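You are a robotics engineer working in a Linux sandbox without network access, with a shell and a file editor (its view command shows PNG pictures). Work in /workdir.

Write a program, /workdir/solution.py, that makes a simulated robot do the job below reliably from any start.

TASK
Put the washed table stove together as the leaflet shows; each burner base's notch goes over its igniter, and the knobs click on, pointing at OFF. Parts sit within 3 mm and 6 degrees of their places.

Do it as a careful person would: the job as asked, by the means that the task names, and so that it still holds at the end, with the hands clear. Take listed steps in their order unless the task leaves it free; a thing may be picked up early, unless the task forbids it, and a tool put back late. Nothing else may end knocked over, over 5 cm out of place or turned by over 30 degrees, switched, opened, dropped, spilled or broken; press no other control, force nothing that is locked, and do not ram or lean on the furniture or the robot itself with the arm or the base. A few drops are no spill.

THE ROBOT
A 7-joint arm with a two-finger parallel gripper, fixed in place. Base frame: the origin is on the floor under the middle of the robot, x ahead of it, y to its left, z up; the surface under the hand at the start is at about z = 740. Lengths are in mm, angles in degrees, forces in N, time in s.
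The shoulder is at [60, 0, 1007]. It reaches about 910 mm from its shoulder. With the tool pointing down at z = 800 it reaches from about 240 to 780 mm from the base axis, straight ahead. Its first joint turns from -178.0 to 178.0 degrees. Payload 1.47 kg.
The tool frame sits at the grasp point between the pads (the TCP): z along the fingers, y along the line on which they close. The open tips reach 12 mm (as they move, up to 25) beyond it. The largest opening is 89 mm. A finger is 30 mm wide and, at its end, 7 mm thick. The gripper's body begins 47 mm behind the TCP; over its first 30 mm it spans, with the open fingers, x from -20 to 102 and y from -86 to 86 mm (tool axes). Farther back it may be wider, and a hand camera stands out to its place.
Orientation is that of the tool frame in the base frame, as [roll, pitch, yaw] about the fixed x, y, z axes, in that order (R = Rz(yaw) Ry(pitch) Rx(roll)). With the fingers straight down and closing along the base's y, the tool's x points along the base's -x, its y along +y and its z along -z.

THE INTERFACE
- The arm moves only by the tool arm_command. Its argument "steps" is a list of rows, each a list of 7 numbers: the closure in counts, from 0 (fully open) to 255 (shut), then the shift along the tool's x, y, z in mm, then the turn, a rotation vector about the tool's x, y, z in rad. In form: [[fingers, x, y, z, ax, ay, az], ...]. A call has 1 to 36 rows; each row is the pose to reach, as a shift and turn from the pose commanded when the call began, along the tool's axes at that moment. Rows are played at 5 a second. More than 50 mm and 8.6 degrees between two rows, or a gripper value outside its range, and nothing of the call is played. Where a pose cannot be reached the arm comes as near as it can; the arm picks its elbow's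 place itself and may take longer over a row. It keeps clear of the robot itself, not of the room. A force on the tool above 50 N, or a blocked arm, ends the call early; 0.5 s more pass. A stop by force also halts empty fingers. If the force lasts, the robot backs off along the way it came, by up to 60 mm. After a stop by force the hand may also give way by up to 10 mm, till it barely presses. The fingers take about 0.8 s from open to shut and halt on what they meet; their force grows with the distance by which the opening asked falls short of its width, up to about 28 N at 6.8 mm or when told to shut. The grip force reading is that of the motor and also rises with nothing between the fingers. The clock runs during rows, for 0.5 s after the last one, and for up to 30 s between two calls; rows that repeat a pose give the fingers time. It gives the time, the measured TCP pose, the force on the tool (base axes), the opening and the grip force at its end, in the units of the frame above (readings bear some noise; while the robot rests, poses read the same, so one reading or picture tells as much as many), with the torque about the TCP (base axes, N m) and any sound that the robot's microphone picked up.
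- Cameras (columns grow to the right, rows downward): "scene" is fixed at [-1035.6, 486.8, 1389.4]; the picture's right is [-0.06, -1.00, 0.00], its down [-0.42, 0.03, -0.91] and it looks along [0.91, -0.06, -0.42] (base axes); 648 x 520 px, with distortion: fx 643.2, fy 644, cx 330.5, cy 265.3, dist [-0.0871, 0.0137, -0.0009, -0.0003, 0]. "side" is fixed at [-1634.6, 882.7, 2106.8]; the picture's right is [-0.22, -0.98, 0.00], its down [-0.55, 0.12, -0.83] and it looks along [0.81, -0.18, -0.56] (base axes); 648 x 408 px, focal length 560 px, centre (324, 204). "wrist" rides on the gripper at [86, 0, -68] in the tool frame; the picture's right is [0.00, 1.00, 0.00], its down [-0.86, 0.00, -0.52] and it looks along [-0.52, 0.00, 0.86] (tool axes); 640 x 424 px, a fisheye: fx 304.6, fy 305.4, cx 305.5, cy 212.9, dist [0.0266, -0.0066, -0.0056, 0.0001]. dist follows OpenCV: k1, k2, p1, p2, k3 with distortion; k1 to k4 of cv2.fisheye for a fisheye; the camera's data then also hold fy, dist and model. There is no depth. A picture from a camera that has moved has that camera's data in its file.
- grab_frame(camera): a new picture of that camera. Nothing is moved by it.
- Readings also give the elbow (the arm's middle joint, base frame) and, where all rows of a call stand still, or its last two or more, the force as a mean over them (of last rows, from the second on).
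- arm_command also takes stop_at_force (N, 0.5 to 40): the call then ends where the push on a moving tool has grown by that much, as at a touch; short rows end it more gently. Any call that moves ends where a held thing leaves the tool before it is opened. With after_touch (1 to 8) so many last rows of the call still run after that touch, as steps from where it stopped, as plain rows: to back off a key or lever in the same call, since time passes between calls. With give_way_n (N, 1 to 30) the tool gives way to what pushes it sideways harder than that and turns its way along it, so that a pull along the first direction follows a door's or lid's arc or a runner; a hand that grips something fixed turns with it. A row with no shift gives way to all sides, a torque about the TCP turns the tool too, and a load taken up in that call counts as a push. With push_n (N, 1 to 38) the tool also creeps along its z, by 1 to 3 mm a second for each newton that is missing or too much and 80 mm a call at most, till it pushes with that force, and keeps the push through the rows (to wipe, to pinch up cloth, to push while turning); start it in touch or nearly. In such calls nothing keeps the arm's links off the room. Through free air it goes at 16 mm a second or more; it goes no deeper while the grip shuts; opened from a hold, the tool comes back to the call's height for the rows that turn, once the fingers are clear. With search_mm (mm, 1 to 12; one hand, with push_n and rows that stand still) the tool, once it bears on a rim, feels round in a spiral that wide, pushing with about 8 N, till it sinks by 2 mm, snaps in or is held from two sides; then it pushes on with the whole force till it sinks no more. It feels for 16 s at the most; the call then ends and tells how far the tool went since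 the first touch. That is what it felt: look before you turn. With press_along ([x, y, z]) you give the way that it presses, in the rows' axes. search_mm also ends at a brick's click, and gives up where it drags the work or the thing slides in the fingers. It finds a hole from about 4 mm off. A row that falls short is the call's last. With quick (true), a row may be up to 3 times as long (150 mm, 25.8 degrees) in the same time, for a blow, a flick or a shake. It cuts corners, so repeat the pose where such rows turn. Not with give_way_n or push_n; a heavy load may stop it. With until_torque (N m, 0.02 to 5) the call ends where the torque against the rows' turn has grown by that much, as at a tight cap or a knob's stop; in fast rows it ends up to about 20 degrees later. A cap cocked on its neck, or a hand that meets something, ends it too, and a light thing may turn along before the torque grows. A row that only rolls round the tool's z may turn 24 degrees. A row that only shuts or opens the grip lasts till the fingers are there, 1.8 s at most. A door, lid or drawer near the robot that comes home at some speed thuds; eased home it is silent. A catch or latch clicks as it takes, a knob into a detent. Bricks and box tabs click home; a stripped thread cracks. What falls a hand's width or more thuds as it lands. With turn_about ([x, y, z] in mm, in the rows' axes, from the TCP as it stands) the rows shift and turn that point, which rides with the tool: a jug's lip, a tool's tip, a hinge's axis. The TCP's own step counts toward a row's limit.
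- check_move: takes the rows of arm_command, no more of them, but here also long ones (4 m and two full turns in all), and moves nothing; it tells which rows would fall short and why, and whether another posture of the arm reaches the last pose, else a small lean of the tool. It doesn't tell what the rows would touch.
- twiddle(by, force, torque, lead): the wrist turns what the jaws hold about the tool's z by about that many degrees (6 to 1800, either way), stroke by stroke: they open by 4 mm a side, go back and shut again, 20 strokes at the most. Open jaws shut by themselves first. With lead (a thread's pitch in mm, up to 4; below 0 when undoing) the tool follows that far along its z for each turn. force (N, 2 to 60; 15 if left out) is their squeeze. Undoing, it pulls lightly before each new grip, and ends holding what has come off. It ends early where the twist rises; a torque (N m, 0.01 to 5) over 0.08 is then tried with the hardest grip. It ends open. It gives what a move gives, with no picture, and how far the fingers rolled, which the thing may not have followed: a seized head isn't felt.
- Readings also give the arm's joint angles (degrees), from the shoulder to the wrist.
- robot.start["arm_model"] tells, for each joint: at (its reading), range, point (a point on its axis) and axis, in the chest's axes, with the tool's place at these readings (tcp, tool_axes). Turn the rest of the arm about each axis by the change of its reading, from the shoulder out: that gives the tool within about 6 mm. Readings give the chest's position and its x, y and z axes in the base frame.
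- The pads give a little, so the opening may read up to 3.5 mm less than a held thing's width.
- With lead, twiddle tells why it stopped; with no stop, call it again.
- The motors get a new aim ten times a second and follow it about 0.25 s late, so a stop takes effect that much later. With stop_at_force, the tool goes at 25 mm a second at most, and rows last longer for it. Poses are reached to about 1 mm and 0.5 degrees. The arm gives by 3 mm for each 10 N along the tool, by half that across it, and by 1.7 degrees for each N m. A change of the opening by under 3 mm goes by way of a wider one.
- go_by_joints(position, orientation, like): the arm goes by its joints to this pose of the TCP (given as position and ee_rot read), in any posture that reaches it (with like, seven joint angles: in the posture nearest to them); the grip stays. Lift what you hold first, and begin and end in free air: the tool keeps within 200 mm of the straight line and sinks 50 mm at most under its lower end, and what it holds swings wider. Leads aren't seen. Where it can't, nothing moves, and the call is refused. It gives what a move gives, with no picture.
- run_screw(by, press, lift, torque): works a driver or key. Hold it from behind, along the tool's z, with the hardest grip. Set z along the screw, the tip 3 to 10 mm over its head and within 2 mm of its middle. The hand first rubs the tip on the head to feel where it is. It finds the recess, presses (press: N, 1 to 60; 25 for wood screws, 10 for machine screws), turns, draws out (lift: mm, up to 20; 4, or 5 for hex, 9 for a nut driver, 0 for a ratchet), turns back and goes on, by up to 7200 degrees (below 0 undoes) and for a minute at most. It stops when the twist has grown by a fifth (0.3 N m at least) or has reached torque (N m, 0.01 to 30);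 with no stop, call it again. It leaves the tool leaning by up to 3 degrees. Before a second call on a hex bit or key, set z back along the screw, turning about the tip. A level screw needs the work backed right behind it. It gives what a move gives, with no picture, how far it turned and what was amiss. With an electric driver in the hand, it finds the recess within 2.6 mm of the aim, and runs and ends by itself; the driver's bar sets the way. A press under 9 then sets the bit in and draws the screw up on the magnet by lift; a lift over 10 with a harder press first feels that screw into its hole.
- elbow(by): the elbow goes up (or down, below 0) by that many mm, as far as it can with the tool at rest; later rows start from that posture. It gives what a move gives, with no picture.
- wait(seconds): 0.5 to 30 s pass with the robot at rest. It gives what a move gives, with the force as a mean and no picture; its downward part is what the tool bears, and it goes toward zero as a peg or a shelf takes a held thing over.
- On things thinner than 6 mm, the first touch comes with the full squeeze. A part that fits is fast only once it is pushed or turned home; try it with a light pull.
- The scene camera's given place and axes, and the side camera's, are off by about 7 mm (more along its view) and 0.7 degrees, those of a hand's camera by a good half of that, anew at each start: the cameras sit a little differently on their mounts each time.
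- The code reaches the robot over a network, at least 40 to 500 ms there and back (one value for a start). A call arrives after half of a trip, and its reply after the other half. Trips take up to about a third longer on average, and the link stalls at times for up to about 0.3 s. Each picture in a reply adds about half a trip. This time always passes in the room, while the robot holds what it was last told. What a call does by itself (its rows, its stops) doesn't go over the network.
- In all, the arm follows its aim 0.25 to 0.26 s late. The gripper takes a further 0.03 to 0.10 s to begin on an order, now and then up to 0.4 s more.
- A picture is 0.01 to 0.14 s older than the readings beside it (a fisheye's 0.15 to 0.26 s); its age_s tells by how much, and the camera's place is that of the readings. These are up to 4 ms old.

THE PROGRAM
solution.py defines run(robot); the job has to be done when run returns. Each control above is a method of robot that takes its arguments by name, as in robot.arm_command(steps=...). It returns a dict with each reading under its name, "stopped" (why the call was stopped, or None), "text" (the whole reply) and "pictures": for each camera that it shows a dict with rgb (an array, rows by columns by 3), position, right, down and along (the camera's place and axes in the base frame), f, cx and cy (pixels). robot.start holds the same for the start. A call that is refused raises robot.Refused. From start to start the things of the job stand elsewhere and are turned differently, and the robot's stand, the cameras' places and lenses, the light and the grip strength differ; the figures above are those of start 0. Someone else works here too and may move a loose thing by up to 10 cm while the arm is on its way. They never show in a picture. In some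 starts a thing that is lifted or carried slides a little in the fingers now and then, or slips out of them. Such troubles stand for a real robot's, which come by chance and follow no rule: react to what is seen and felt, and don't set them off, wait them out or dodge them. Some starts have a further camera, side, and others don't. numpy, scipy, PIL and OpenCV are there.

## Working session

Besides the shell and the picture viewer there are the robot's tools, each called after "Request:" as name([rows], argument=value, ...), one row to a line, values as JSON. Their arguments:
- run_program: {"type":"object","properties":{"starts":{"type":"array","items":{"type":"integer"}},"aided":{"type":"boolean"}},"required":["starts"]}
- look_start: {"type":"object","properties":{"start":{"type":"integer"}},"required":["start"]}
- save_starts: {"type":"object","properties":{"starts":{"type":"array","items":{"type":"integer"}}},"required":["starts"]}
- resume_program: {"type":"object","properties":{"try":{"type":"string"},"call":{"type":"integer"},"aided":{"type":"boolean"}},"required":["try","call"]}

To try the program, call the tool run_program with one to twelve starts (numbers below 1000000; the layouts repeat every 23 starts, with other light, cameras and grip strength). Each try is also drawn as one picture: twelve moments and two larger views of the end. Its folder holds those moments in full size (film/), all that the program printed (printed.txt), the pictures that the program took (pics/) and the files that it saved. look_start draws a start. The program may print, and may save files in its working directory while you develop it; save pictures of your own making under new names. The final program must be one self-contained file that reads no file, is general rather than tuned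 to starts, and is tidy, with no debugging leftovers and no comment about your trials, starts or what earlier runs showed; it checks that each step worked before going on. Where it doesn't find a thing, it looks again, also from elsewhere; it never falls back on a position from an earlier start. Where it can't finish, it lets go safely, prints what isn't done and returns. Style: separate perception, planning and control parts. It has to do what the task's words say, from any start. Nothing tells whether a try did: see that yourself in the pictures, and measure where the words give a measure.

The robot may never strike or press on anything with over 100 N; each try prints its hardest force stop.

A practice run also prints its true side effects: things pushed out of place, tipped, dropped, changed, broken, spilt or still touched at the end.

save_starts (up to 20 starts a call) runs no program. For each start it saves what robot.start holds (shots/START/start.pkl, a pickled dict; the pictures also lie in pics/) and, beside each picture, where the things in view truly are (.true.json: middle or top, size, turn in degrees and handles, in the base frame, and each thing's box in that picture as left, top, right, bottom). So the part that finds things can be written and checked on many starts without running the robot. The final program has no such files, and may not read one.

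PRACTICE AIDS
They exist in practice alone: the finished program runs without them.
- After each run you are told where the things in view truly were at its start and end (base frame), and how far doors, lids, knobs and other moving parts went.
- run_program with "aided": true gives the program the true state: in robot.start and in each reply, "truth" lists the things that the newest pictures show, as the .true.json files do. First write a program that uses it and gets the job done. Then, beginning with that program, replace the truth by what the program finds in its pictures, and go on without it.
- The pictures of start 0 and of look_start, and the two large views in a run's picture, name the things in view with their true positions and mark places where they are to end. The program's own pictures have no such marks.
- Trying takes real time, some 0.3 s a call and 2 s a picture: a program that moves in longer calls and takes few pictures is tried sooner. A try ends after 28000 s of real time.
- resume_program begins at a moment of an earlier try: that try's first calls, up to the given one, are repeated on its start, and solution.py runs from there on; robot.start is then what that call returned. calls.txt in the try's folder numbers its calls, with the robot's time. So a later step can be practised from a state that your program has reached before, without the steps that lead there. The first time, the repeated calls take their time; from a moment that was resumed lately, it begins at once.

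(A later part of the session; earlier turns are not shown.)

```bash
cd /workdir; sed -n 420,660p src/b_percept.py
```

```text
    @staticmethod
    def _match(image, kernel):
        return cv2.filter2D(image, -1, kernel.astype(np.float32), borderType=cv2.BORDER_CONSTANT)

    def _kernel_axes(self, radius):
        steps = np.arange(-int(radius / self.STEP) - 3, int(radius / self.STEP) + 4) * self.STEP
        return np.meshgrid(steps, steps)

    def circles(self, radius):
        """For each place, how much of a circle round it lies on edges."""
        x, y = self._kernel_axes(radius)
        band, angle = np.exp(-(np.hypot(x, y) - radius) ** 2), 2 * np.arctan2(y, x)
        band /= band.sum()
        score = self._match(self.doubled[0], band * np.cos(angle)) + self._match(self.doubled[1], band * np.sin(angle))
        return score / np.maximum(self._match(self.shown, band), 0.7)

    def dark_lines(self):
        grey = self.image @ np.float32(OFF_DARK)
        closed = cv2.morphologyEx(grey, cv2.MORPH_CLOSE, cv2.getStructuringElement(cv2.MORPH_ELLIPSE, (13, 13)))
        return cv2.GaussianBlur(np.clip((closed - grey) / (0.3 * closed + 10), 0, 1) * self.shown, (0, 0), 1.0)

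    def wires(self, lines, segments):
        """For each place, how much of these segments round it lies on dark lines."""
        x, _ = self._kernel_axes(GRATE.radius)
        kernel = np.zeros(x.shape, np.float32)
        for ends in segments[:, :, :2] / self.STEP + len(x) // 2:
            cv2.line(kernel, *(tuple(int(round(c)) for c in end) for end in ends), 1.0)
        return self._match(lines, kernel / kernel.sum())

    def peaks(self, score, least, most):
        rows, columns = np.nonzero((score >= cv2.dilate(score, np.ones((17, 17), np.uint8))) & (score > least))
        order = np.argsort(-score[rows, columns])[:most]
        return list(zip(rows[order], columns[order]))


def top_colours(view, pose, radii, z):
    """The colours on circles of a part's top, as far as they are in sight."""
    pixels = view.project(apply(pose, np.multiply.outer(radii, radial(np.arange(0, 360, 15.0))) + z * Z))
    colours = view.colours(pixels)[view.shows(pixels)]
    return colours if len(colours) else np.zeros((1, 3))


def turned_to_notch(kind, view, pose):
    angles = np.arange(0, 360, 3.0)
    radii = kind.radius - np.array([2.0, 3.5, 5.0])
    pixels = view.project(apply(pose, np.multiply.outer(radii, radial(angles)) + BASE_BODY * Z))
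    red = np.log(view.colours(pixels)[..., 0].mean(0) + 20)
    half = int(np.degrees(NOTCH_HALF / kind.radius) / 3)
    within = np.mean([np.roll(red, k) for k in range(-half, half + 1)], axis=0)
    beside = np.minimum(np.roll(red, half + 4), np.roll(red, -half - 4))
    return pose @ spin(Z * angles[np.argmax((beside - within) * view.shows(pixels).all(0))])


def turned_to_pointer(view, pose):
    """The knob turned and tilted so that its white stripe is where the view shows one."""
    offsets = grid(np.arange(-7, 7.1), np.arange(-7, 7.1), 0).reshape(-1, 3)
    offsets = offsets[np.linalg.norm(offsets, axis=1) <= 7.2]
    yaws = np.arange(0, 360, 7.5)
    marks = grid(np.linspace(2.5, 13.5, 5), (0, -3.8, 3.8), KNOB_STRIPE)
    points = np.stack([apply(spin(Z * yaw), marks) for yaw in yaws])[:, None] + offsets[None, :, None, None]
    grey = view.colours(view.project(apply(pose, points)).reshape(len(yaws), -1, 2)).mean(-1).reshape(points.shape[:-1])
    contrast = (grey[:, :, 0] - grey[:, :, 1:].max(2)).mean(-1) * (1 - 0.01 * np.linalg.norm(offsets, axis=1))
    turn, offset = np.unravel_index(contrast.argmax(), contrast.shape)
    tilt = np.degrees(np.cross(Z, offsets[offset]) / (KNOB.height - 6))
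    return pose @ shift(z=6) @ spin(tilt) @ shift(z=-6) @ spin(Z * yaws[turn])


def looks_right(kind, view, pose, white):
    """Whether the colours at this pose are those of such a part."""
    if kind is GRATE:
        return True
    around = np.percentile(top_colours(view, pose, (kind.radius + 8, kind.radius + 16), 0).mean(1), 80)
    if kind is KNOB:
        skirt = np.median(top_colours(view, pose, (11, 15), KNOB_SKIRT).mean(1))
        stripe = view.colours(view.project(apply(pose, grid((4, 8, 12), (0,), KNOB_STRIPE)))).mean()
        return skirt < 1.1 * around and stripe > 1.4 * skirt + 15
    radii, z = {"pan": ((34, 42, 48), 1.5), "base": ((kind.bore + 7, kind.radius - 3), BASE_BODY),
                "ring": ((kind.bore + 2.5, kind.radius - 2.5), kind.height),
                "cap": ((3, 0.4 * kind.radius, 0.75 * kind.radius), kind.height)}[kind.family]
    colours = top_colours(view, pose, radii, z)
    brass, teal = (brassiness(colours, white) > 0.3).mean(), is_teal(colours, white).mean()
    if kind.family == "ring":
        return brass > 0.7
    if kind.family == "cap":
        grey = colours.mean(1)
        return brass < 0.1 and teal < 0.15 and np.median(grey) < 1.35 * around and np.percentile(grey, 20) < 135
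    return brass < 0.3 and teal < 0.25


def loose_spread(kind):
    """How far a part may be from where one view first shows it."""
    tilt = {"pan": 5, "grate": 3, "base": 6}.get(kind.family, 10)
    return 6, 6, 5, tilt, tilt, 8 if kind.period else 0.01


def fit_part(kind, pose, views, spread, reaches=COARSE):
    return fit_outline(outline_of(kind), pose, views, spread, reaches, pose @ shift(z=0.7 * kind.height))


def first_guesses(kinds, view, middle, half, floor):
    """Level poses, standing on the height `floor`, at which the kinds' main edges show."""
    chart = Chart(view, middle, half, floor + 11)
    for kind in kinds:
        if kind is GRATE:
            charts = [Chart(view, middle, half, floor + z) for z in (3, PRONG_HEIGHT)]
            lines = [each.dark_lines() for each in charts]
            yaws = np.arange(0, 90, 3.0)
            scores = np.array([sum(share * each.wires(dark, apply(spin(Z * yaw), GRATE_WIRES[first::4]))
                                   for share, each, dark, first in zip((0.6, 0.4), charts, lines, (0, 3))) for yaw in yaws])
            for peak in chart.peaks(scores.max(0), 0.33, 3):
                yield kind, level_pose((*chart.points[peak][:2], floor), yaws[scores[:, peak[0], peak[1]].argmax()])
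            continue
        score = chart.circles(kind.radius - (kind is PAN))
        if kind.family == "ring":
            score = (score + chart.circles(kind.bore)) / 2
        for peak in chart.peaks(score, 0.36, 8):
            yield kind, shift(*chart.points[peak][:2], floor)


def spot_parts(kinds, view, middle, half, floor, white):
    """The parts of these kinds that one view shows within a square of the plane at the height `floor`."""
    parts = []
    for kind, pose in first_guesses(kinds, view, middle, half, floor):
        if kind is KNOB:
            pose = turned_to_pointer(view, pose)
        if not looks_right(kind, view, pose, white):
            continue
        reaches = np.maximum(np.array((4, 3, 2, 1.5, 1, 1)) / view.mm_per_pixel(pose[:3, 3]), 1.5).round(1)
        if kind.family == "base":
            pose = fit_part(kind, pose, [view], loose_spread(kind)[:5] + (0.01,), reaches[:3]).pose
            pose = turned_to_notch(kind, view, pose)
        fit = fit_part(kind, pose, [view], loose_spread(kind), reaches)
        if fit.support > 0.6 and fit.seen > 0.55 and looks_right(kind, view, fit.pose, white):
            sight = unit(view.eye - fit.pose[:3, 3])
            parts.append(Part(kind, fit.pose, fit.support - 0.3 * (1 - fit.seen) - 0.3 * (1 - sight[2])))
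    return parts


def overlap(a, b):
    if (a.kind is GRATE) != (b.kind is GRATE):
        return False
    return apart(a.pose, b.pose) < 0.6 * (a.kind.radius + b.kind.radius)


def distinct(parts):
    """Of candidates that claim the same place, the best."""
    kept = []
    for part in sorted(parts, key=lambda part: -part.support - 0.15 * (part.kind is PAN)):
        if not any(overlap(part, other) for other in kept):
            kept.append(part)
    return kept


def parts_on_table(scene, view, middle=None, half=None, kinds=KINDS):
    """The loose parts that one view shows on the table and the boards."""
    if middle is None:
        middle, half = view.eye, min(1.05 * (view.eye[2] - scene.table), 340)
    parts = []
    for part in spot_parts(kinds, view, middle, half, scene.table + 5, scene.white):
        x, y, z = apply(inverse(scene.stove), part.pose[:3, 3])
        on_leaflet = abs(x) < 190 and y > 205
        if y > -260 and abs(z + STOVE_HEIGHT - 5) < 25 and not on_leaflet and not scene.over_stove(part.middle):
            parts.append(part)
    return distinct(parts)


def parts_on_stove(scene, view, kind):
    """The parts of one kind that lie on the stove without having been put in place."""
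    parts = []
    for floor in (3, 14, 26) if kind.radius < 40 else (5,):
        parts += spot_parts([kind], view, scene.at(0, -26), 215, scene.top + floor, scene.white)
    fixed = [part for part in scene.parts if part.side is not None and part.kind.family == kind.family]
    return distinct([part for part in parts if scene.over_stove(part.middle) and -4 < part.pose[2, 3] - scene.top < 45
                     and not any(apart(part.pose, other.pose) < 12 for other in fixed)])


# ======================================================================================
# Perception: a part from close by
# ======================================================================================


def refit(part, view, white):
    """The part as one close view shows it near where it was, or None."""
    near = spot_parts([part.kind], view, part.middle, part.kind.radius + 45, part.pose[2, 3], white)
    fit = fit_part(part.kind, part.pose, [view], loose_spread(part.kind))
    if fit.seen > 0.55 and fit.support > 0.6 and looks_right(part.kind, view, fit.pose, white):
        near.append(Part(part.kind, fit.pose, fit.support))
    near = [other for other in near if apart(other.pose, part.pose) < 25]
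    return max(near, key=lambda other: other.support, default=None)


def fit_resting(scene, part, views):
    """Fits a part to some views, flat on the table, a board or the stove unless they show otherwise."""
    kind = part.kind
    free = fit_part(kind, part.pose, views, loose_spread(kind), (12,) + COARSE)
    floor = min((scene.table, scene.table + BOARD_HEIGHT, scene.top), key=lambda z: abs(z - free.pose[2, 3]))
    start = level_pose((*apply(free.pose, Z * 0.7 * kind.height)[:2], floor), tilt_and_yaw(free.pose)[1])
    flat = fit_part(kind, start, views, (2, 2, 0.05, 0.05, 0.05, 3 if kind.period else 0.01), FINE)
    return flat if abs(free.pose[2, 3] - floor) < 2.5 and flat.support > free.support - 0.08 else free


def fit_held(kind, view, hand, spread, reaches=FINE, drop=0.0):
    """Fits the part between the pads; `spread` is in the tool's axes, about the pads."""
    pads = view.tool @ shift(z=tip_reach(view.opening) - 5)
    return fit_outline(outline_of(kind), shift(z=-drop) @ view.tool @ inverse(hand), [view], spread, reaches, pads)


def hand_after_closing(kind, view, hand):
    """The tool's pose in the part's frame once the pads have closed on it and pushed it between them."""
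    fit = fit_held(kind, view, hand, (1, 1.5, 0.3, 0.7, 0.7, 2 if kind.period else 1), (5,) + FINE)
    log(' closed', dev_rel(view.tool, hand, fit)) #DBG
    return inverse(fit.pose) @ view.tool if fit.support > 0.55 and fit.seen > 0.4 else hand


def hand_after_carrying(kind, view, hand):
    """The tool's pose in the part's frame, which may have slid down or swung; None if it is not seen."""
    swing = 4 if kind.radius > 40 else 1.5
    spread = (0.6, 0.6, 2, 3 if kind is GRATE else 1, swing, 1.5)
    best = -np.inf, None
    for drop, reaches in [(0, FINE)] + [(drop, (4,) + FINE) for drop in (2.5, 5, 7.5, 10)] + [(0, (14, 10) + COARSE)]:
        fit = fit_held(kind, view, hand, np.multiply(spread, 3 if reaches[0] > 4 else 1), reaches, drop)
        merit = fit.support - 0.01 * drop - 0.1 * (reaches[0] > 4)
        best = max(best, (merit, fit), key=lambda pair: pair[0])
        if best[0] > 0.75:
            break
    log(' hover', dev_rel(view.tool, hand, best[1]), view.opening) #DBG
    return inverse(best[1].pose) @ view.tool if best[1].support > 0.5 else None


def is_seated(kind, pose, seat):
    miss = inverse(seat) @ pose
    turned = abs(wrap(tilt_and_yaw(miss)[1], kind.period)) if kind.period else 0
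    level = tilt_of(miss) < min(4.5, 120 / kind.radius)
    return level and np.linalg.norm(miss[:2, 3]) < 2.4 and abs(miss[2, 3]) < 1.9 and turned < 5
```

```bash
cd /workdir; cat src/c_plan.py; cat src/d_control.py
```

```text
# ======================================================================================
# Planning: the arm's reach
# ======================================================================================


def tool_pose(point, yaw, lean=0.0, roll=0.0):
    """The hand pointing down with its camera toward `yaw`; a lean swings the tips that way too."""
    return level_pose(point, yaw) @ spin(-lean * Y) @ spin(roll * X) @ TOOL_DOWN


class Reach:
    """The arm's kinematics with the elbow up, and paths on which the wrist never winds past its end."""

    LOW = np.array([-170, -75, -1, 36, -75, 14, -164])
    HIGH = np.array([170, 100, 1, 166, 75, 140, 164])

    def __init__(self, start):
        model, chest = start["arm_model"], np.array(start["chest position"], float)
        self.at = np.array(model["at"], float)
        self.points = np.array(model["point"], float) + chest
        self.axes = unit(np.array(model["axis"], float))
        self.tool = shift(*(np.array(model["tcp"]) + chest))
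        self.tool[:3, :3] = np.array(model["tool_axes"], float).T
        self.shoulder = self.points[1]

    def azimuth(self, point):
        return bearing(point - self.shoulder)

    def wind(self, pose):
        """How far the camera is turned from facing straight away from the shoulder."""
        return wrap(tilt_and_yaw(pose @ TOOL_DOWN)[1] - self.azimuth(pose[:3, 3]))

    def _forward(self, joints):
        pose, points, axes = np.eye(4), [], []
        for point, axis, angle in zip(self.points, self.axes, joints - self.at):
            points.append(apply(pose, point))
            axes.append(pose[:3, :3] @ axis)
            turn = spin(axis * angle)
            turn[:3, 3] = point - turn[:3, :3] @ point
            pose = pose @ turn
        pose, axes = pose @ self.tool, np.array(axes)
        return pose, np.hstack([np.radians(np.cross(axes, pose[:3, 3] - points)) / 5, axes]).T

    def joints(self, pose):
        """The joint angles for a pose, or None if it is not well within reach."""
        joints = np.array([self.azimuth(pose[:3, 3]), 15, 0, 105, 0, 60, -self.wind(pose)])
        free = [0, 1, 3, 4, 5, 6]
        for _ in range(14):
            now, slopes = self._forward(joints)
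            miss = np.concatenate([(pose[:3, 3] - now[:3, 3]) / 5, turn_vector(pose @ inverse(now))])
            if np.linalg.norm(miss) < 0.2:
                return joints if ((joints > self.LOW) & (joints < self.HIGH)).all() else None
            slopes = slopes[:, free]
            step = np.linalg.solve(slopes.T @ slopes + 0.002 * np.eye(6), slopes.T @ miss)
            joints[free] += step * min(1.0, 30 / np.abs(step).max())
        return None

    def reaches(self, *poses):
        return all(self.joints(pose) is not None for pose in poses)

    def path(self, waypoints, step, turn):
        """Poses along straight legs through the waypoints, at most `step` and `turn` apart."""
        marks = []
        for pose in waypoints:
            tilt = tilt_and_yaw(pose @ TOOL_DOWN)[0]
            marks.append(np.r_[pose[:3, 3], tilt, self.azimuth(pose[:3, 3]) + self.wind(pose)])
        poses = []
        for a, b in zip(marks, marks[1:]):
            count = int(np.ceil(max(np.linalg.norm((b - a)[:3]) / step, np.linalg.norm((b - a)[3:]) / turn, 1)))
            for mark in np.linspace(a, b, count + 1)[1:]:
                poses.append(shift(*mark[:3]) @ spin(mark[3:6]) @ spin(mark[6] * Z) @ TOOL_DOWN)
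        return poses


def view_pose(target, distance, yaw, lean, aim=0.0):
    """The tool pose that shows the target from a distance, `aim` degrees off the fingers' side."""
    turned = tool_pose((0, 0, 0), yaw, lean)
    slant = np.radians(CAMERA_SLANT - aim)
    sight = np.array([-np.sin(slant), 0, np.cos(slant)])
    return moved_to(turned, np.asarray(target) - apply(turned, CAMERA_PLACE + distance * sight))


# ======================================================================================
# Planning: room for the hand
# ======================================================================================


def stove_cloud():
    xs, ys = np.linspace(*STOVE_X, 68), np.linspace(*STOVE_Y, 41)
    walls = [grid(a, b, z) for a, b in ((xs, STOVE_Y), (STOVE_X, ys)) for z in (0, -15, -30, -45, -60)]
    studs = [grid(BURNER_X, (0,), 20), grid(BURNER_X, (STEM_Y,), 13), grid((140, 150, 160), (107,), -30)]
    along = np.linspace(-22, 22, 8)
    ribs = [grid(x + a, b, RIB_HEIGHT) for x in BURNER_X for a, b in ((along, RIB_FACES), (RIB_FACES, along))]
    return np.vstack([points.reshape(-1, 3) for points in walls + studs + ribs + [grid(xs[::3], ys[::3], 0)]])


def leaflet_cloud(half_width):
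    """The slope behind the stove that is left to the leaflet."""
    xs = np.linspace(-half_width, half_width, 32)
    return np.vstack([grid(xs, (150 + 0.55 * h,), h - STOVE_HEIGHT)[0] for h in np.arange(0, 280, 14)])


def box_gap(points, boxes):
    """The least distance from some points to some boxes; below 0 if one is inside."""
    if not len(points):
        return np.inf
    over = np.abs(points[:, None] - boxes.mean(1)) - (boxes[:, 1] - boxes[:, 0]) / 2
    return float((np.linalg.norm(np.maximum(over, 0), axis=2) + np.minimum(over.max(2), 0)).min())


def lowest_tip(tool, opening):
    return apply(tool, np.vstack([box_corners(box) for box in finger_boxes(opening)[:2]]))[:, 2].min()


class Room:
    """The obstacles as points, to tell how far the hand and what it holds stay from them."""

    FIXED = stove_cloud()

    def __init__(self, scene, without=None):
        clouds = [apply(part.pose, CLOUDS[part.kind]) for part in scene.parts if part is not without]
        self.points = np.vstack([apply(scene.stove, np.vstack([self.FIXED, leaflet_cloud(180)])), scene.boards] + clouds)
        self.doubtful = apply(scene.stove, leaflet_cloud(240))
        self.table = scene.table

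    @staticmethod
    def _hand_gap(points, tool, opening):
        local = apply(inverse(tool), points)
        local = local[(np.abs(local - (30, 0, -130)) < (110, 120, 190)).all(1)]
        return min(box_gap(local[local[:, 2] > -95], finger_boxes(opening)), box_gap(local, HAND_BOXES) - 4)

    def gap(self, tool, opening):
        if lowest_tip(tool, opening) < self.table + 0.3:
            return -1.0
        return min(self._hand_gap(self.points, tool, opening), 30.0)

    def side_gap(self, tool, opening):
        """The gap to what stands higher than the fingertips."""
        return min(self._hand_gap(self.points[self.points[:, 2] > lowest_tip(tool, opening)], tool, opening), 30.0)

    def leaflet_gap(self, tool, opening):
        return min(self._hand_gap(self.doubtful, tool, opening), 30.0)

    def load_gap(self, kind, pose):
        half = GRATE_HALF + WIRE if kind is GRATE else kind.radius
        local = apply(inverse(pose), self.points)
        if kind is not GRATE:
            local = np.column_stack([np.hypot(local[:, 0], local[:, 1]), np.zeros(len(local)), local[:, 2]])
        return box_gap(local, np.array([[(-half, -half, 0), (half, half, kind.height)]], float))


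# ======================================================================================
# Planning: grasps, views and paths
# ======================================================================================


@dataclass(eq=False)
class Grasp:
    hand: np.ndarray    # the tool's pose in the part's frame
    width: float        # of the part between the pads
    play: float         # how much wider the fingers come and go
    cost: float

    @property
    def opening(self):
        return self.width + self.play


def pad_on(point, yaw, lean, roll, width, depth, along=0.0):
    """The tool pose that has a point between the pads, `depth` from their ends."""
    return tool_pose(point, yaw, lean, roll) @ shift(x=-along, z=depth - tip_reach(width))


def upright_grasps(width, low, high, yaws, plays, leans=(0, 10, -10, 20, -20, 28)):
    """Grasps on two opposite sides of a part, with the pads reaching from its height `low` up."""
    for yaw, lean, play in itertools.product(yaws, leans, plays):
        along, slant = -np.clip(lean / 3, -6, 6), np.radians(abs(lean))
        depth = ((high - low) / 2 - (15 - abs(along)) * np.sin(slant)) / np.cos(slant)
        hand = pad_on(Z * (low + high) / 2, yaw, lean, 0, width, depth, along)
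        yield Grasp(hand, width, play, 0.08 * abs(lean) + 0.1 * (plays[0] - play))


def grasps_for(kind):
    yaws = np.arange(0, 360, 10.0)
    if kind is PAN:
        pinches = list(upright_grasps(5, PAN_LIP, kind.height, (90, -90), (10,), (0, 8, -8)))
        return [Grasp(spin(Z * yaw) @ shift(PAN_PINCH) @ pinch.hand, pinch.width, pinch.play, 3 * pinch.cost)
                for yaw in yaws for pinch in pinches]
    if kind is GRATE:
        return [Grasp(pad_on(radial(yaw) * 52 + PRONG_HEIGHT * Z, yaw + turn, lean, roll, 2 * WIRE, 20), 2 * WIRE, 16,
                      0.06 * np.hypot(lean, roll) + (turn == 0))
                for yaw, turn, lean, roll in itertools.product((45, 135, 225, 315), (180, 0), *[(0, 10, -10, 20, -20)] * 2)]
    low, high = {"base": (2, BASE_BODY), "ring": (2, kind.height), "cap": (4, kind.height), "knob": (1.5, KNOB_SKIRT)}[kind.family]
    grasps = list(upright_grasps(2 * kind.radius, low, high, yaws, (14, 8)))
    if kind.family == "base":
        for grasp in grasps:
            grasp.cost += 2 * grasp.hand[0, 1] ** 4
    if kind is KNOB:
        for grasp in grasps:
            grasp.cost += 2.5
        grasps += upright_grasps(2 * KNOB_BAR[1], KNOB_SKIRT + 1.2, kind.height, (0, 180), (14,))
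    return grasps


def place_of(scene, kind, side):
    """Where a part is to end, with its notch to the igniter in front or its pointer to OFF."""
    point = scene.at(BURNER_X[side], STEM_Y if kind is KNOB else 0, kind.seat)
    return level_pose(point, scene.back + (180 if kind.family == "base" else 0))


def seat_of(scene, kind, side):
    """That place, shifted onto the middle of the part below if that is what takes it."""
    place = place_of(scene, kind, side)
    for part in scene.parts:
        if part.side == side and (part.kind.family, kind.family) in (("base", "ring"), ("ring", "cap")):
            return moved_to(place, (*part.middle[:2], place[2, 3]))
    return place


def raised(pose, height):
    return shift(z=height) @ pose


def backed(tool, distance):
    return tool @ shift(z=-distance)


class Planner:
    """Chooses grasps, views and paths."""

    APPROACH = 40.0

    def __init__(self, reach, scene):
        self.reach, self.scene = reach, scene

    def _hand_cost(self, room, tool, grasp, rise):
        """How awkward it is to have the hand there, and to get to it; infinite if it can't be."""
        wind = abs(self.reach.wind(tool))
        if wind > 160 or min(room.gap(tool, grasp.width), room.gap(tool, grasp.opening)) < 0.3:
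            return np.inf
        gap = min(room.side_gap(backed(tool, back), grasp.opening) for back in (0, 15, self.APPROACH))
        if gap < 1 or not self.reach.reaches(tool, backed(tool, self.APPROACH), raised(tool, rise)):
            return np.inf
        return 0.6 * max(0, 9 - gap) + 0.1 * max(0, 15 - room.leaflet_gap(tool, grasp.opening)) + (wind / 120) ** 2

    def landing(self, kind, seat, grasp, hand, room):
        """The cheapest of the seat's equal turns for a part that is held so, and its cost."""
        step = kind.period or 15
        seats = sorted((seat @ spin(Z * turn) for turn in np.arange(0, 360, step)), key=lambda pose: abs(self.reach.wind(pose @ hand)))
        best = np.inf, None
        for pose in seats:
            if (self.reach.wind(pose @ hand) / 120) ** 2 < best[0] - 0.05:
                best = min(best, (self._hand_cost(room, pose @ hand, grasp, 60), pose), key=lambda pair: pair[0])
        return best

    def grasp(self, part, seat):
        """The best grasp with which a part can be both taken and set on its seat, or None."""
        room = Room(self.scene, without=part)
        rise = max(30.0, self.scene.top + 20 - part.pose[2, 3])

        def least(grasp):
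            return grasp.cost + (self.reach.wind(part.pose @ grasp.hand) / 120) ** 2

        best = np.inf, None
        for grasp in sorted(grasps_for(part.kind), key=least):
            if least(grasp) >= best[0]:
                break
            tool = part.pose @ grasp.hand
            cost = grasp.cost + self._hand_cost(room, tool, grasp, rise)
            cost += 1.5 * self.scene.hides(part.pose[:3, 3], apply(tool, CAMERA_PLACE))
            if cost < best[0] - 0.05:
                cost += self.landing(part.kind, seat, grasp, grasp.hand, room)[0]
                best = min(best, (cost, grasp), key=lambda pair: pair[0])
        return best[1]

    def viewpoint(self, target, distance, choices):
        """The first of the (yaw, lean, aim) choices that is in reach and clear, or None."""
        room = Room(self.scene)
        for extra, (yaw, lean, aim) in itertools.product((0, 35, 70), choices):
            pose = view_pose(target, distance + extra, yaw, lean, aim)
            if min(room.gap(pose, FULL_OPENING), room.leaflet_gap(pose, FULL_OPENING) + 5) >= 12 and self.reach.reaches(pose):
                return pose
        return None

    def overhead(self, target, distance, yaw=None, aslant=False):
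        """A view of the target from as nearly above as the arm allows, or else from one side."""
        out = self.reach.azimuth(target)
        yaws = sorted(out + np.array([0, 45, -45, 90, -90, 135, -135]), key=lambda y: abs(wrap(y - (out if yaw is None else yaw))))
        slants = ((0, 3), (10, 0)) if aslant else ((20, 11), (8, 16), (0, 14), (30, 10), (-15, 0))
        return self.viewpoint(target, distance, [(y, lean, aim) for lean, aim in slants for y in yaws])

    def route(self, start, goal, opening, load=None):
        """Waypoints from start to goal, straight or up, across and down, as low as leaves a safe gap.

        `load` is the part in the fingers and its pose in the tool's frame."""
        room = Room(self.scene, load[0] if load else None)

        def gap(pose):
            hand = min(room.gap(pose, opening), room.leaflet_gap(pose, opening) + 15)
            return min(hand, room.load_gap(load[0].kind, pose @ load[1])) if load else hand

        def inward(pose):
            x, y, _ = apply(inverse(self.scene.stove), pose[:3, 3])
            return moved_to(pose, (*self.scene.at(x, np.clip(y, -60, 0))[:2], pose[2, 3]))

        ways = [[start, goal]]
        lowest, highest = sorted((start[2, 3], goal[2, 3]))
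        for z in np.r_[np.arange(lowest + 20, highest, 20), highest + np.array([0, 25, 50, 80, 120])]:
            first, last = (raised(end, max(0, z - end[2, 3])) for end in (start, goal))
            ways += [[first, last], [first, inward(first), inward(last), last]]
        best = 2.0, None
        for way in ways:
            poses = [way[0]] + self.reach.path(way, 20, 12)
            least = np.inf
            for pose in poses:
                least = min(least, gap(pose))
                if least <= best[0]:
                    break
            if least > best[0] and self.reach.reaches(*(pose for pose in poses[::3] + way if not np.allclose(pose, start))):
                best = least, way + [goal]
                if least >= 14:
                    break
        if best[1] is None:
            return None
        return [pose for before, pose in zip([start] + best[1], best[1]) if not np.allclose(before, pose)] or [goal]

# ======================================================================================
# Control
# ======================================================================================


class Trouble(Exception):
    """A step did not work out; it may be tried again."""


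class Arm:
    """Moves the hand in straight lines and takes its pictures.

    Single readings scatter round the commanded pose, so `aim` follows that pose by dead reckoning
    and is only drawn toward them."""

    MOST_ROWS, ROW_TURN, TRUST = 34, 7.8, 0.35

    def __init__(self, robot):
        self.robot = robot
        self.reading = robot.start
        self.reach = Reach(robot.start)
        self.mount = np.eye(4)
        self.camera_place, self.offset = CAMERA_PLACE, np.zeros(3)
        self.counts = 0
        self.aim = self.tool
        self.snaps = 0

    @property
    def tool(self):
        pose = shift(*(self.reading["position"] + self.offset))
        pose[:3, :3] = Rotation.from_euler("xyz", self.reading["ee_rot"], degrees=True).as_matrix()
        return pose

    @property
    def opening(self):
        return float(self.reading["grip_width"])

    @property
    def force(self):
        return np.array(self.reading.get("mean force") or self.reading["wrist_force"], float)

    def look(self):
        picture = self.robot.grab_frame(camera="wrist")["pictures"]["wrist"]
        tool = self.tool
        view = View(picture, moved_to(tool, picture["position"] - tool[:3, :3] @ self.camera_place), self.opening, self.mount)
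        view.reading = tool
        dev_save(view, picture) #DBG
        return view

    def match_readings(self, views):
        """Takes out the steady offset between the tool's readings and the camera's given places."""
        rows = [np.hstack([view.reading[:3, :3], np.eye(3)]) for view in views] + [0.5 * np.eye(3, 6)]
        gaps = [view.given[:3, 3] - view.reading[:3, 3] for view in views] + [0.5 * CAMERA_PLACE]
        self.camera_place, offset = np.linalg.lstsq(np.vstack(rows), np.concatenate(gaps), rcond=None)[0].reshape(2, 3)
        self.offset = self.offset + offset
        self.aim = shift(*offset) @ self.aim

    def _note(self, reading, aim=None):
        self.reading = reading
        self.snaps += "snap" in str(reading.get("heard"))
        miss = inverse(aim) @ self.tool if aim is not None else None
        if miss is None or reading["stopped"] or np.linalg.norm(miss[:3, 3]) > 3.5 or np.linalg.norm(turn_vector(miss)) > 1.5:
            self.aim = self.tool
        else:
            self.aim = aim @ twist(self.TRUST * np.r_[miss[:3, 3], turn_vector(miss)])

    def _play(self, poses, **options):
        back = inverse(self.aim)
        rows = [[self.counts, *map(float, local[:3, 3]), *map(float, np.radians(turn_vector(local)))]
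                for local in (back @ pose for pose in poses)]
        self._note(self.robot.arm_command(steps=rows, **options), poses[-1])

    def _check_arrival(self, goal, within=8.0):
        if self.reading["stopped"]:
            raise Trouble("the arm was " + self.reading["stopped"])
        miss = inverse(goal) @ self.tool
        if np.linalg.norm(miss[:3, 3]) > within or np.linalg.norm(turn_vector(miss)) > 3:
            raise Trouble("the arm fell short of its aim")

    def follow(self, waypoints, step=45.0, rest=1):
        """Goes through the waypoints; raises Trouble if the arm is stopped or falls short."""
        poses = self.reach.path([self.aim] + list(waypoints), step, self.ROW_TURN)
        while poses:
            back = inverse(self.aim)
            turned = [np.linalg.norm(turn_vector(back @ pose)) > 165 for pose in poses[:self.MOST_ROWS]]
            count = turned.index(True) if any(turned) else len(turned)
            rows, poses = poses[:count], poses[count:]
            self._play(rows + rows[-1:] * (0 if poses else rest))
            self._check_arrival(rows[-1])

    def probe(self, goal, force, step):
        """Goes slowly toward the goal; tells whether it met something on the way."""
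        step = max(step, np.linalg.norm(goal[:3, 3] - self.aim[:3, 3]) / (self.MOST_ROWS - 1))
        poses = self.reach.path([self.aim, goal], step, self.ROW_TURN)
        self._play(poses + poses[-1:], stop_at_force=force)
        if "force" in (self.reading["stopped"] or ""):
            return True
        self._check_arrival(goal, 4 + 0.45 * force)
        return False

    def feel_in(self, width, force):
        """Feels round in a spiral for the place where the held part sinks."""
        down = self.aim[:3, :3].T @ -Z
        self._play([self.aim] * 3, push_n=force, search_mm=width, press_along=down.tolist())
        self.aim = self.tool
        log(' feel', self.reading['text'].split('chest axes')[1][56:].split('truth')[0].replace('\n', ' | ')[:260], self.force) #DBG

    def swing_to(self, pose):
        """Goes by the joints, to the posture with the elbow up."""
        angles = Rotation.from_matrix(pose[:3, :3]).as_euler("xyz", degrees=True)
        self._note(self.robot.go_by_joints(position=pose[:3, 3].tolist(), orientation=angles.tolist(),
                                           like=self.reach.joints(pose).tolist()))
        self._check_arrival(pose)

    def lift_elbow(self):
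        """Brings the elbow back up if it has wandered off to one side."""
        if abs(self.reading["joint angles"][2]) > 40:
            log(' elbow', self.reading["joint angles"][2]) #DBG
            try:
                self._note(self.robot.elbow(by=200), self.aim)
            except self.robot.Refused:
                pass

    def set_opening(self, opening):
        """Sets the opening for the moves that follow."""
        self.counts = int(np.clip(round((FULL_OPENING + 0.6 - opening) / 0.352), 0, 255))

    def grip(self, opening):
        self.set_opening(opening)
        self._play([self.aim] * 3)
```

```bash
cd /workdir; cat src/e_job.py
```

```text
# ======================================================================================
# The job
# ======================================================================================

STEPS = [(kind, side) for kinds in ((PAN, PAN), (LARGE_BASE, SMALL_BASE), (LARGE_RING, SMALL_RING),
                                    (LARGE_CAP, SMALL_CAP), (GRATE, GRATE), (KNOB, KNOB))
         for side, kind in enumerate(kinds)]
SIDES = ("left", "right")


@dataclass(eq=False)
class Hold:
    """A part in the fingers."""
    part: Part
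    grasp: Grasp
    hand: np.ndarray    # the tool's pose in the part's frame, as last seen
    width: float        # the opening that was read on gripping it


class Job:
    SEARCH_HEIGHT = TABLE_GUESS + 345
    SURVEY = ((390, -90), (380, 130), (0, -170), (-380, 100), (-390, -90))
    WIDER_SURVEY = ((-300, -170), (-300, 0), (-330, 200), (-520, 120), (-520, -120), (-130, -190), (130, -190),
                    (300, -170), (520, -120), (520, 120), (330, 200), (300, 0), (0, 130))
    ATTEMPTS = 9

    def __init__(self, robot):
        self.arm = Arm(robot)
        self.scene = self.planner = self.hold = None

    # ---- getting about -----------------------------------------------------------------

    def look(self):
        view = self.arm.look()
        view.scene = self.scene
        return view

    def travel(self, goal, opening=None):
        if goal is None:
            raise Trouble("no pose is in reach and clear")
        arm, hold = self.arm, self.hold
        load = (hold.part, inverse(hold.hand)) if hold else None
        waypoints = self.planner.route(arm.aim, goal, max(arm.opening, opening or 0), load)
        if waypoints is None:
            raise Trouble("no clear way was found")
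        if opening:
            arm.set_opening(opening)
        arm.follow(waypoints, rest=2)
        arm.lift_elbow()

    def look_down_on(self, target, distance, yaw=None, aslant=False):
        """A view of the target, or None if there is no place to have it from."""
        pose = self.planner.overhead(target, distance, yaw, aslant)
        if pose is None:
            return None
        self.travel(pose, FULL_OPENING)
        return self.look()

    # ---- the survey --------------------------------------------------------------------

    def find_stove(self):
        """Looks round from high above the table until the stove is seen."""
        arm = self.arm
        first = float(np.clip(arm.reach.azimuth(arm.tool[:3, 3]), -50, 50))
        if arm.tool[2, 3] < self.SEARCH_HEIGHT - 20:
            arm.follow([moved_to(arm.tool, (*arm.tool[:2, 3], self.SEARCH_HEIGHT))])
        for distance, azimuths in ((450, (-50, -25, 0, 25, 50)), (530, (-80, -40, 0, 40, 80))):
            for azimuth in sorted(azimuths, key=lambda a: abs(a - first)):
                point = arm.reach.shoulder + distance * radial(azimuth)
                arm.swing_to(tool_pose((*point[:2], self.SEARCH_HEIGHT), azimuth, 10))
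                stove = find_bare_stove(arm.look())
                if stove is not None:
                    return stove
        raise Trouble("the stove was not found")

    def measure_stove(self):
        """Views the stove from several sides, to place it and to correct the camera's mount."""
        scene, views = self.scene, []
        for x, turn, lean, distance in ((0, 0, 18, 250), (-30, 115, 0, 215), (-20, 60, -22, 205),
                                        (20, -60, -22, 205), (30, -115, 0, 215), (0, -60, 25, 220)):
            choices = [(scene.back + turn + more, lean * less, 8) for less in (1, 0.6, 0) for more in (0, 20, -20)]
            pose = self.planner.viewpoint(scene.at(x, -50), distance, choices)
            if pose is not None:
                self.travel(pose)
                views.append(self.look())
        self.arm.match_readings(views)
        fit = calibrate(scene.stove, views)
        scene.stove, scene.white = fit.pose, white_balance(fit.pose, views)
        log('stove', scene.stove[:3, 3], scene.back, fit.support) #DBG

    def note_parts(self, found, closer=False):
        """Adds to the loose parts; those that were seen from closer by take the place of older ones."""
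        scene = self.scene
        old = [part for part in scene.loose if not (closer and any(overlap(part, other) for other in found))]
        scene.parts = [part for part in scene.parts if part.side is not None] + distinct(old + found)

    def survey(self, spots, distance, wanted=None):
        """Looks down on these spots of the stove's frame, or only until a part of the wanted kind shows."""
        for x, y in spots:
            view = self.look_down_on(self.scene.at(x, y, -STOVE_HEIGHT), distance)
            if view is not None:
                self.note_parts(parts_on_table(self.scene, view))
            if any(part.kind is wanted for part in self.scene.loose):
                return

    def begin(self):
        self.scene = Scene(self.find_stove())
        self.planner = Planner(self.arm.reach, self.scene)
        self.measure_stove()
        self.survey(self.SURVEY, 330)
        log('parts', len(self.scene.parts), [round(p.support, 2) for p in self.scene.parts if p.support < 0.7]) #DBG

    # ---- finding the next part ---------------------------------------------------------

    def search_round(self, kind, point):
        """Looks for a part that is not where it was, round that place."""
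        scene = self.scene
        out = self.arm.reach.azimuth(point)
        for distance, yaw, aslant in ((290, out, False), (270, out + 90, True), (270, out - 90, True)):
            view = self.look_down_on(point, distance, yaw, aslant)
            if view is not None:
                found = parts_on_table(scene, view, point, 150 + kind.radius)
                if scene.over_stove(point, 40):
                    found += parts_on_stove(scene, view, kind)
                self.note_parts(found)
                log(' round', [(p.kind.name, round(p.support, 2), dev_err(p)) for p in found if p.kind is kind]) #DBG
                if any(part.kind is kind and np.linalg.norm((part.middle - point)[:2]) < 160 for part in scene.loose):
                    return

    def search_everywhere(self, kind):
        scene = self.scene
        for x, aslant in itertools.product(BURNER_X, (False, True)):
            view = self.look_down_on(scene.at(x, -30), 230, aslant=aslant)
            found = parts_on_stove(scene, view, kind) if view else []
            if found:
                return self.note_parts(found)
        self.survey(self.SURVEY + self.WIDER_SURVEY, 280, kind)

    def locate(self, kind, side):
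        """The nearest loose part of this kind, and a close view that shows it."""
        scene, seat = self.scene, place_of(self.scene, kind, side)
        searched = 0
        while searched < 5:
            parts = [part for part in scene.loose if part.kind is kind]
            if not parts:
                searched += 2
                self.search_everywhere(kind)
                continue
            part = min(parts, key=lambda part: apart(part.pose, seat) + 1000 * (part.support < 0.65))
            grasp = self.planner.grasp(part, seat)
            yaw = tilt_and_yaw(part.pose @ grasp.hand @ TOOL_DOWN)[1] if grasp else None
            view = self.look_down_on(part.middle, 130 + 0.8 * kind.radius, yaw)
            seen = refit(part, view, scene.white) if view else None
            scene.parts.remove(part)
            if seen:
                log(' first', dev_err(seen), seen.support) #DBG
                others = [other for other in parts_on_table(scene, view, seen.middle, 110 + kind.radius) if not overlap(other, seen)]
                self.note_parts([other for other in others if other.support > 0.6], closer=True)
                scene.parts = [other for other in scene.parts if other.side is not None or not overlap(other, seen)] + [seen]
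                scene.boards = board_points(scene, [view], seen.middle)
                return seen, view
            log(' gone', dev_err(part)) #DBG
            searched += 1
            self.search_round(kind, part.middle)
        raise Trouble("it was not found")

    # ---- taking it ---------------------------------------------------------------------

    def approach(self, part, side, first):
        """Brings the open fingers over the part and gives the grasp, once a second view bears it out."""
        scene, planner = self.scene, self.planner
        part.pose = fit_resting(scene, part, [first]).pose
        views = [first]
        for _ in range(3):
            planned, grasp = part.pose, planner.grasp(part, seat_of(scene, part.kind, side))
            if grasp is None:
                raise Trouble("no grasp is in reach and clear")
            self.travel(backed(planned @ grasp.hand, planner.APPROACH), grasp.opening)
            views.append(self.look())
            fit = fit_resting(scene, part, views)
            log(' second', dev_err(Part(part.kind, fit.pose)), fit.support, fit.seen, 'z', fit.pose[2, 3] - scene.table, 'cost', grasp.cost, grasp.play, 'wind', self.arm.reach.wind(planned @ grasp.hand)) #DBG
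            if fit.support < 0.45:
                raise Trouble("it is no longer where it was")
            part.pose = fit.pose
            change = inverse(planned) @ part.pose
            if np.linalg.norm(change[:3, 3]) < 2.5 and np.linalg.norm(turn_vector(change)) < 4:
                break
        return grasp

    def take(self, part, grasp):
        arm = self.arm
        goal = part.pose @ grasp.hand
        arm.follow([backed(goal, self.planner.APPROACH), backed(goal, 26)], step=12, rest=0)
        if arm.probe(goal, 5, 3.5) and (inverse(goal) @ arm.tool)[2, 3] < -2.5:
            raise Trouble("the fingers met something")
        arm.grip(0)
        log(' shut', arm.opening, (inverse(goal) @ arm.tool)[:3, 3], arm.force) #DBG
        if abs(arm.opening - grasp.width) > 3.2:
            arm.grip(max(grasp.opening, arm.opening + 6))
            raise Trouble("the fingers did not close on it")
        view = self.look()
        self.hold = Hold(part, grasp, hand_after_closing(part.kind, view, inverse(part.pose) @ view.tool), arm.opening)
        arm.follow([raised(arm.aim, part.kind.lead_in + 12)], step=8, rest=0)
        self.check_hold()

    def is_holding(self):
        return self.hold is not None and abs(self.arm.opening - self.hold.width) < 3

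    def check_hold(self):
        if not self.is_holding():
            raise Trouble("it has slipped out")

    def review_hold(self):
        hold = self.hold
        self.check_hold()
        hand = hand_after_carrying(hold.part.kind, self.look(), hold.hand)
        if hand is not None:
            hold.hand = hand
        return hand is not None

    # ---- setting it down ---------------------------------------------------------------

    def height_over(self, seat):
        return (inverse(seat) @ self.arm.tool @ inverse(self.hold.hand))[2, 3]

    def lower_onto(self, seat):
        """Lowers the held part, feeling for the way in if it stops on a rim; tells whether it is home."""
        arm, kind = self.arm, self.hold.part.kind
        goal, snaps = seat @ self.hold.hand, arm.snaps
        arm.follow([raised(goal, kind.lead_in + 4)], step=8, rest=0)
        arm.probe(raised(goal, -3), 4, 1.3)
        self.check_hold()
        log(' down', (inverse(seat) @ arm.tool @ inverse(self.hold.hand))[:3, 3], arm.force, dev_sound(arm)) #DBG
        if self.height_over(seat) > 1.8 or (kind is KNOB and arm.snaps == snaps):
            arm.feel_in(3.5, 18 if kind is KNOB else 9)
            self.check_hold()
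            log(' felt', (inverse(seat) @ arm.tool @ inverse(self.hold.hand))[:3, 3], dev_sound(arm)) #DBG
        if kind is KNOB:
            fast = arm.probe(raised(arm.aim, 4), 3, 0.5); log(' pull', fast, self.height_over(seat), arm.force, dev_sound(arm)) #DBG
            return arm.snaps > snaps
        return self.height_over(seat) < 2.2

    def let_go(self):
        arm, hold = self.arm, self.hold
        hold.part.pose = arm.tool @ inverse(hold.hand)
        arm.grip(hold.grasp.opening)
        self.hold = None
        arm.follow([backed(arm.aim, self.planner.APPROACH)], step=10, rest=2)

    def set_down(self, side):
        """Carries the held part to its seat and leaves it there; tells whether it was felt to be home."""
        arm, scene, hold = self.arm, self.scene, self.hold
        kind = hold.part.kind
        seat = self.planner.landing(kind, seat_of(scene, kind, side), hold.grasp, hold.grasp.hand, Room(scene, hold.part))[1]
        if seat is None:
            raise Trouble("there is no room to set it down")
        hover = kind.lead_in + 15
        self.travel(raised(seat @ hold.hand, hover))
        for again in (True, True, False):
            self.review_hold()
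            home = self.lower_onto(seat)
            if home or not again:
                break
            arm.follow([raised(arm.aim, hover - self.height_over(seat))], step=5, rest=2)
        self.let_go()
        return home

    def inspect(self, part, side, views):
        """Views a part that should be in its place, from more sides if need be; tells whether it is."""
        kind, place = part.kind, place_of(self.scene, part.kind, side)
        spread = (3, 3, 3, 4, 4, 5 if kind.period else 0.01)
        yaw = tilt_and_yaw(self.arm.aim @ TOOL_DOWN)[1]
        good = [view for view in views if fit_part(kind, part.pose, [view], spread).support > 0.55]
        for count, (turn, aslant) in enumerate(((0, False), (60, True), (-60, True))):
            view = self.look_down_on(part.middle, 125 + 0.8 * kind.radius, yaw + turn, aslant)
            if view and fit_part(kind, part.pose, [view], spread).support > 0.55:
                good.append(view)
            if len(good) >= 2:
                fit = fit_part(kind, part.pose, good, spread)
                seated = is_seated(kind, fit.pose, place)
                log(' check', seated, (inverse(place) @ fit.pose)[:3, 3], tilt_of(fit.pose), wrap(tilt_and_yaw(inverse(place) @ fit.pose)[1], kind.period or 1e-3), fit.support, dev_err(Part(kind, fit.pose))) #DBG
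                if seated or count == 2 or (count == 1 and len(good) == 3):
                    part.pose = fit.pose
                    return seated
        return False

    # ---- getting out of trouble --------------------------------------------------------

    def free_hand(self):
        """Sets a held part back where it came from, or notes where it fell, and backs the hand off."""
        arm, scene, hold = self.arm, self.scene, self.hold
        if self.is_holding():
            origin = hold.part.pose @ hold.hand
            try:
                if apart(arm.aim, origin) > 6:
                    arm.follow([raised(arm.aim, 20)], step=8)
                    self.travel(raised(origin, 30))
                arm.probe(raised(origin, -3), 4, 2)
            except Trouble:
                arm.probe(moved_to(arm.aim, (*arm.aim[:2, 3], scene.table + 20)), 4, 3)
            return self.let_go()
        if hold:
            pose = arm.tool @ inverse(hold.hand)
            floor = scene.top if scene.over_stove(pose[:3, 3]) else scene.table + 4
            hold.part.pose = level_pose((*pose[:2, 3], floor), tilt_and_yaw(pose)[1])
            self.hold = None
            log(' lost at', apply(inverse(scene.stove), pose[:3, 3]), 'from', apply(inverse(scene.stove), hold.part.pose[:3, 3])) #DBG
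            arm.grip(hold.grasp.opening)
        if Room(scene).gap(arm.aim, arm.opening) < 20 or arm.aim[2, 3] < scene.top + 20:
            arm.follow([backed(arm.aim, 30)], step=10)

    # ---- the steps ---------------------------------------------------------------------

    def put(self, kind, side):
        for _ in range(self.ATTEMPTS):
            log('==', kind.name, side, self.arm.reading['time_s']) #DBG
            try:
                part, view = self.locate(kind, side)
                self.take(part, self.approach(part, side, view))
                home = self.set_down(side)
                if self.inspect(part, side, [self.look()]) and (home or kind is not KNOB):
                    part.side = side
                    return
                print(f"The {SIDES[side]} {kind.name} is not seated; trying again.")
            except Trouble as trouble:
                print(f"Trouble with the {SIDES[side]} {kind.name}: {trouble}; trying again.")
                log(' TROUBLE', trouble) #DBG
                self.free_hand()
        raise Trouble(f"the {SIDES[side]} {kind.name} could not be put in place")

    def withdraw(self):
        point = self.scene.at(0, -40, 170)
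        self.travel(tool_pose(point, self.arm.reach.azimuth(point) + np.clip(self.arm.reach.wind(self.arm.aim), -90, 90)), FULL_OPENING)


def run(robot):
    job = Job(robot)
    job.begin()
    for kind, side in STEPS:
        job.put(kind, side)
    job.withdraw()
```

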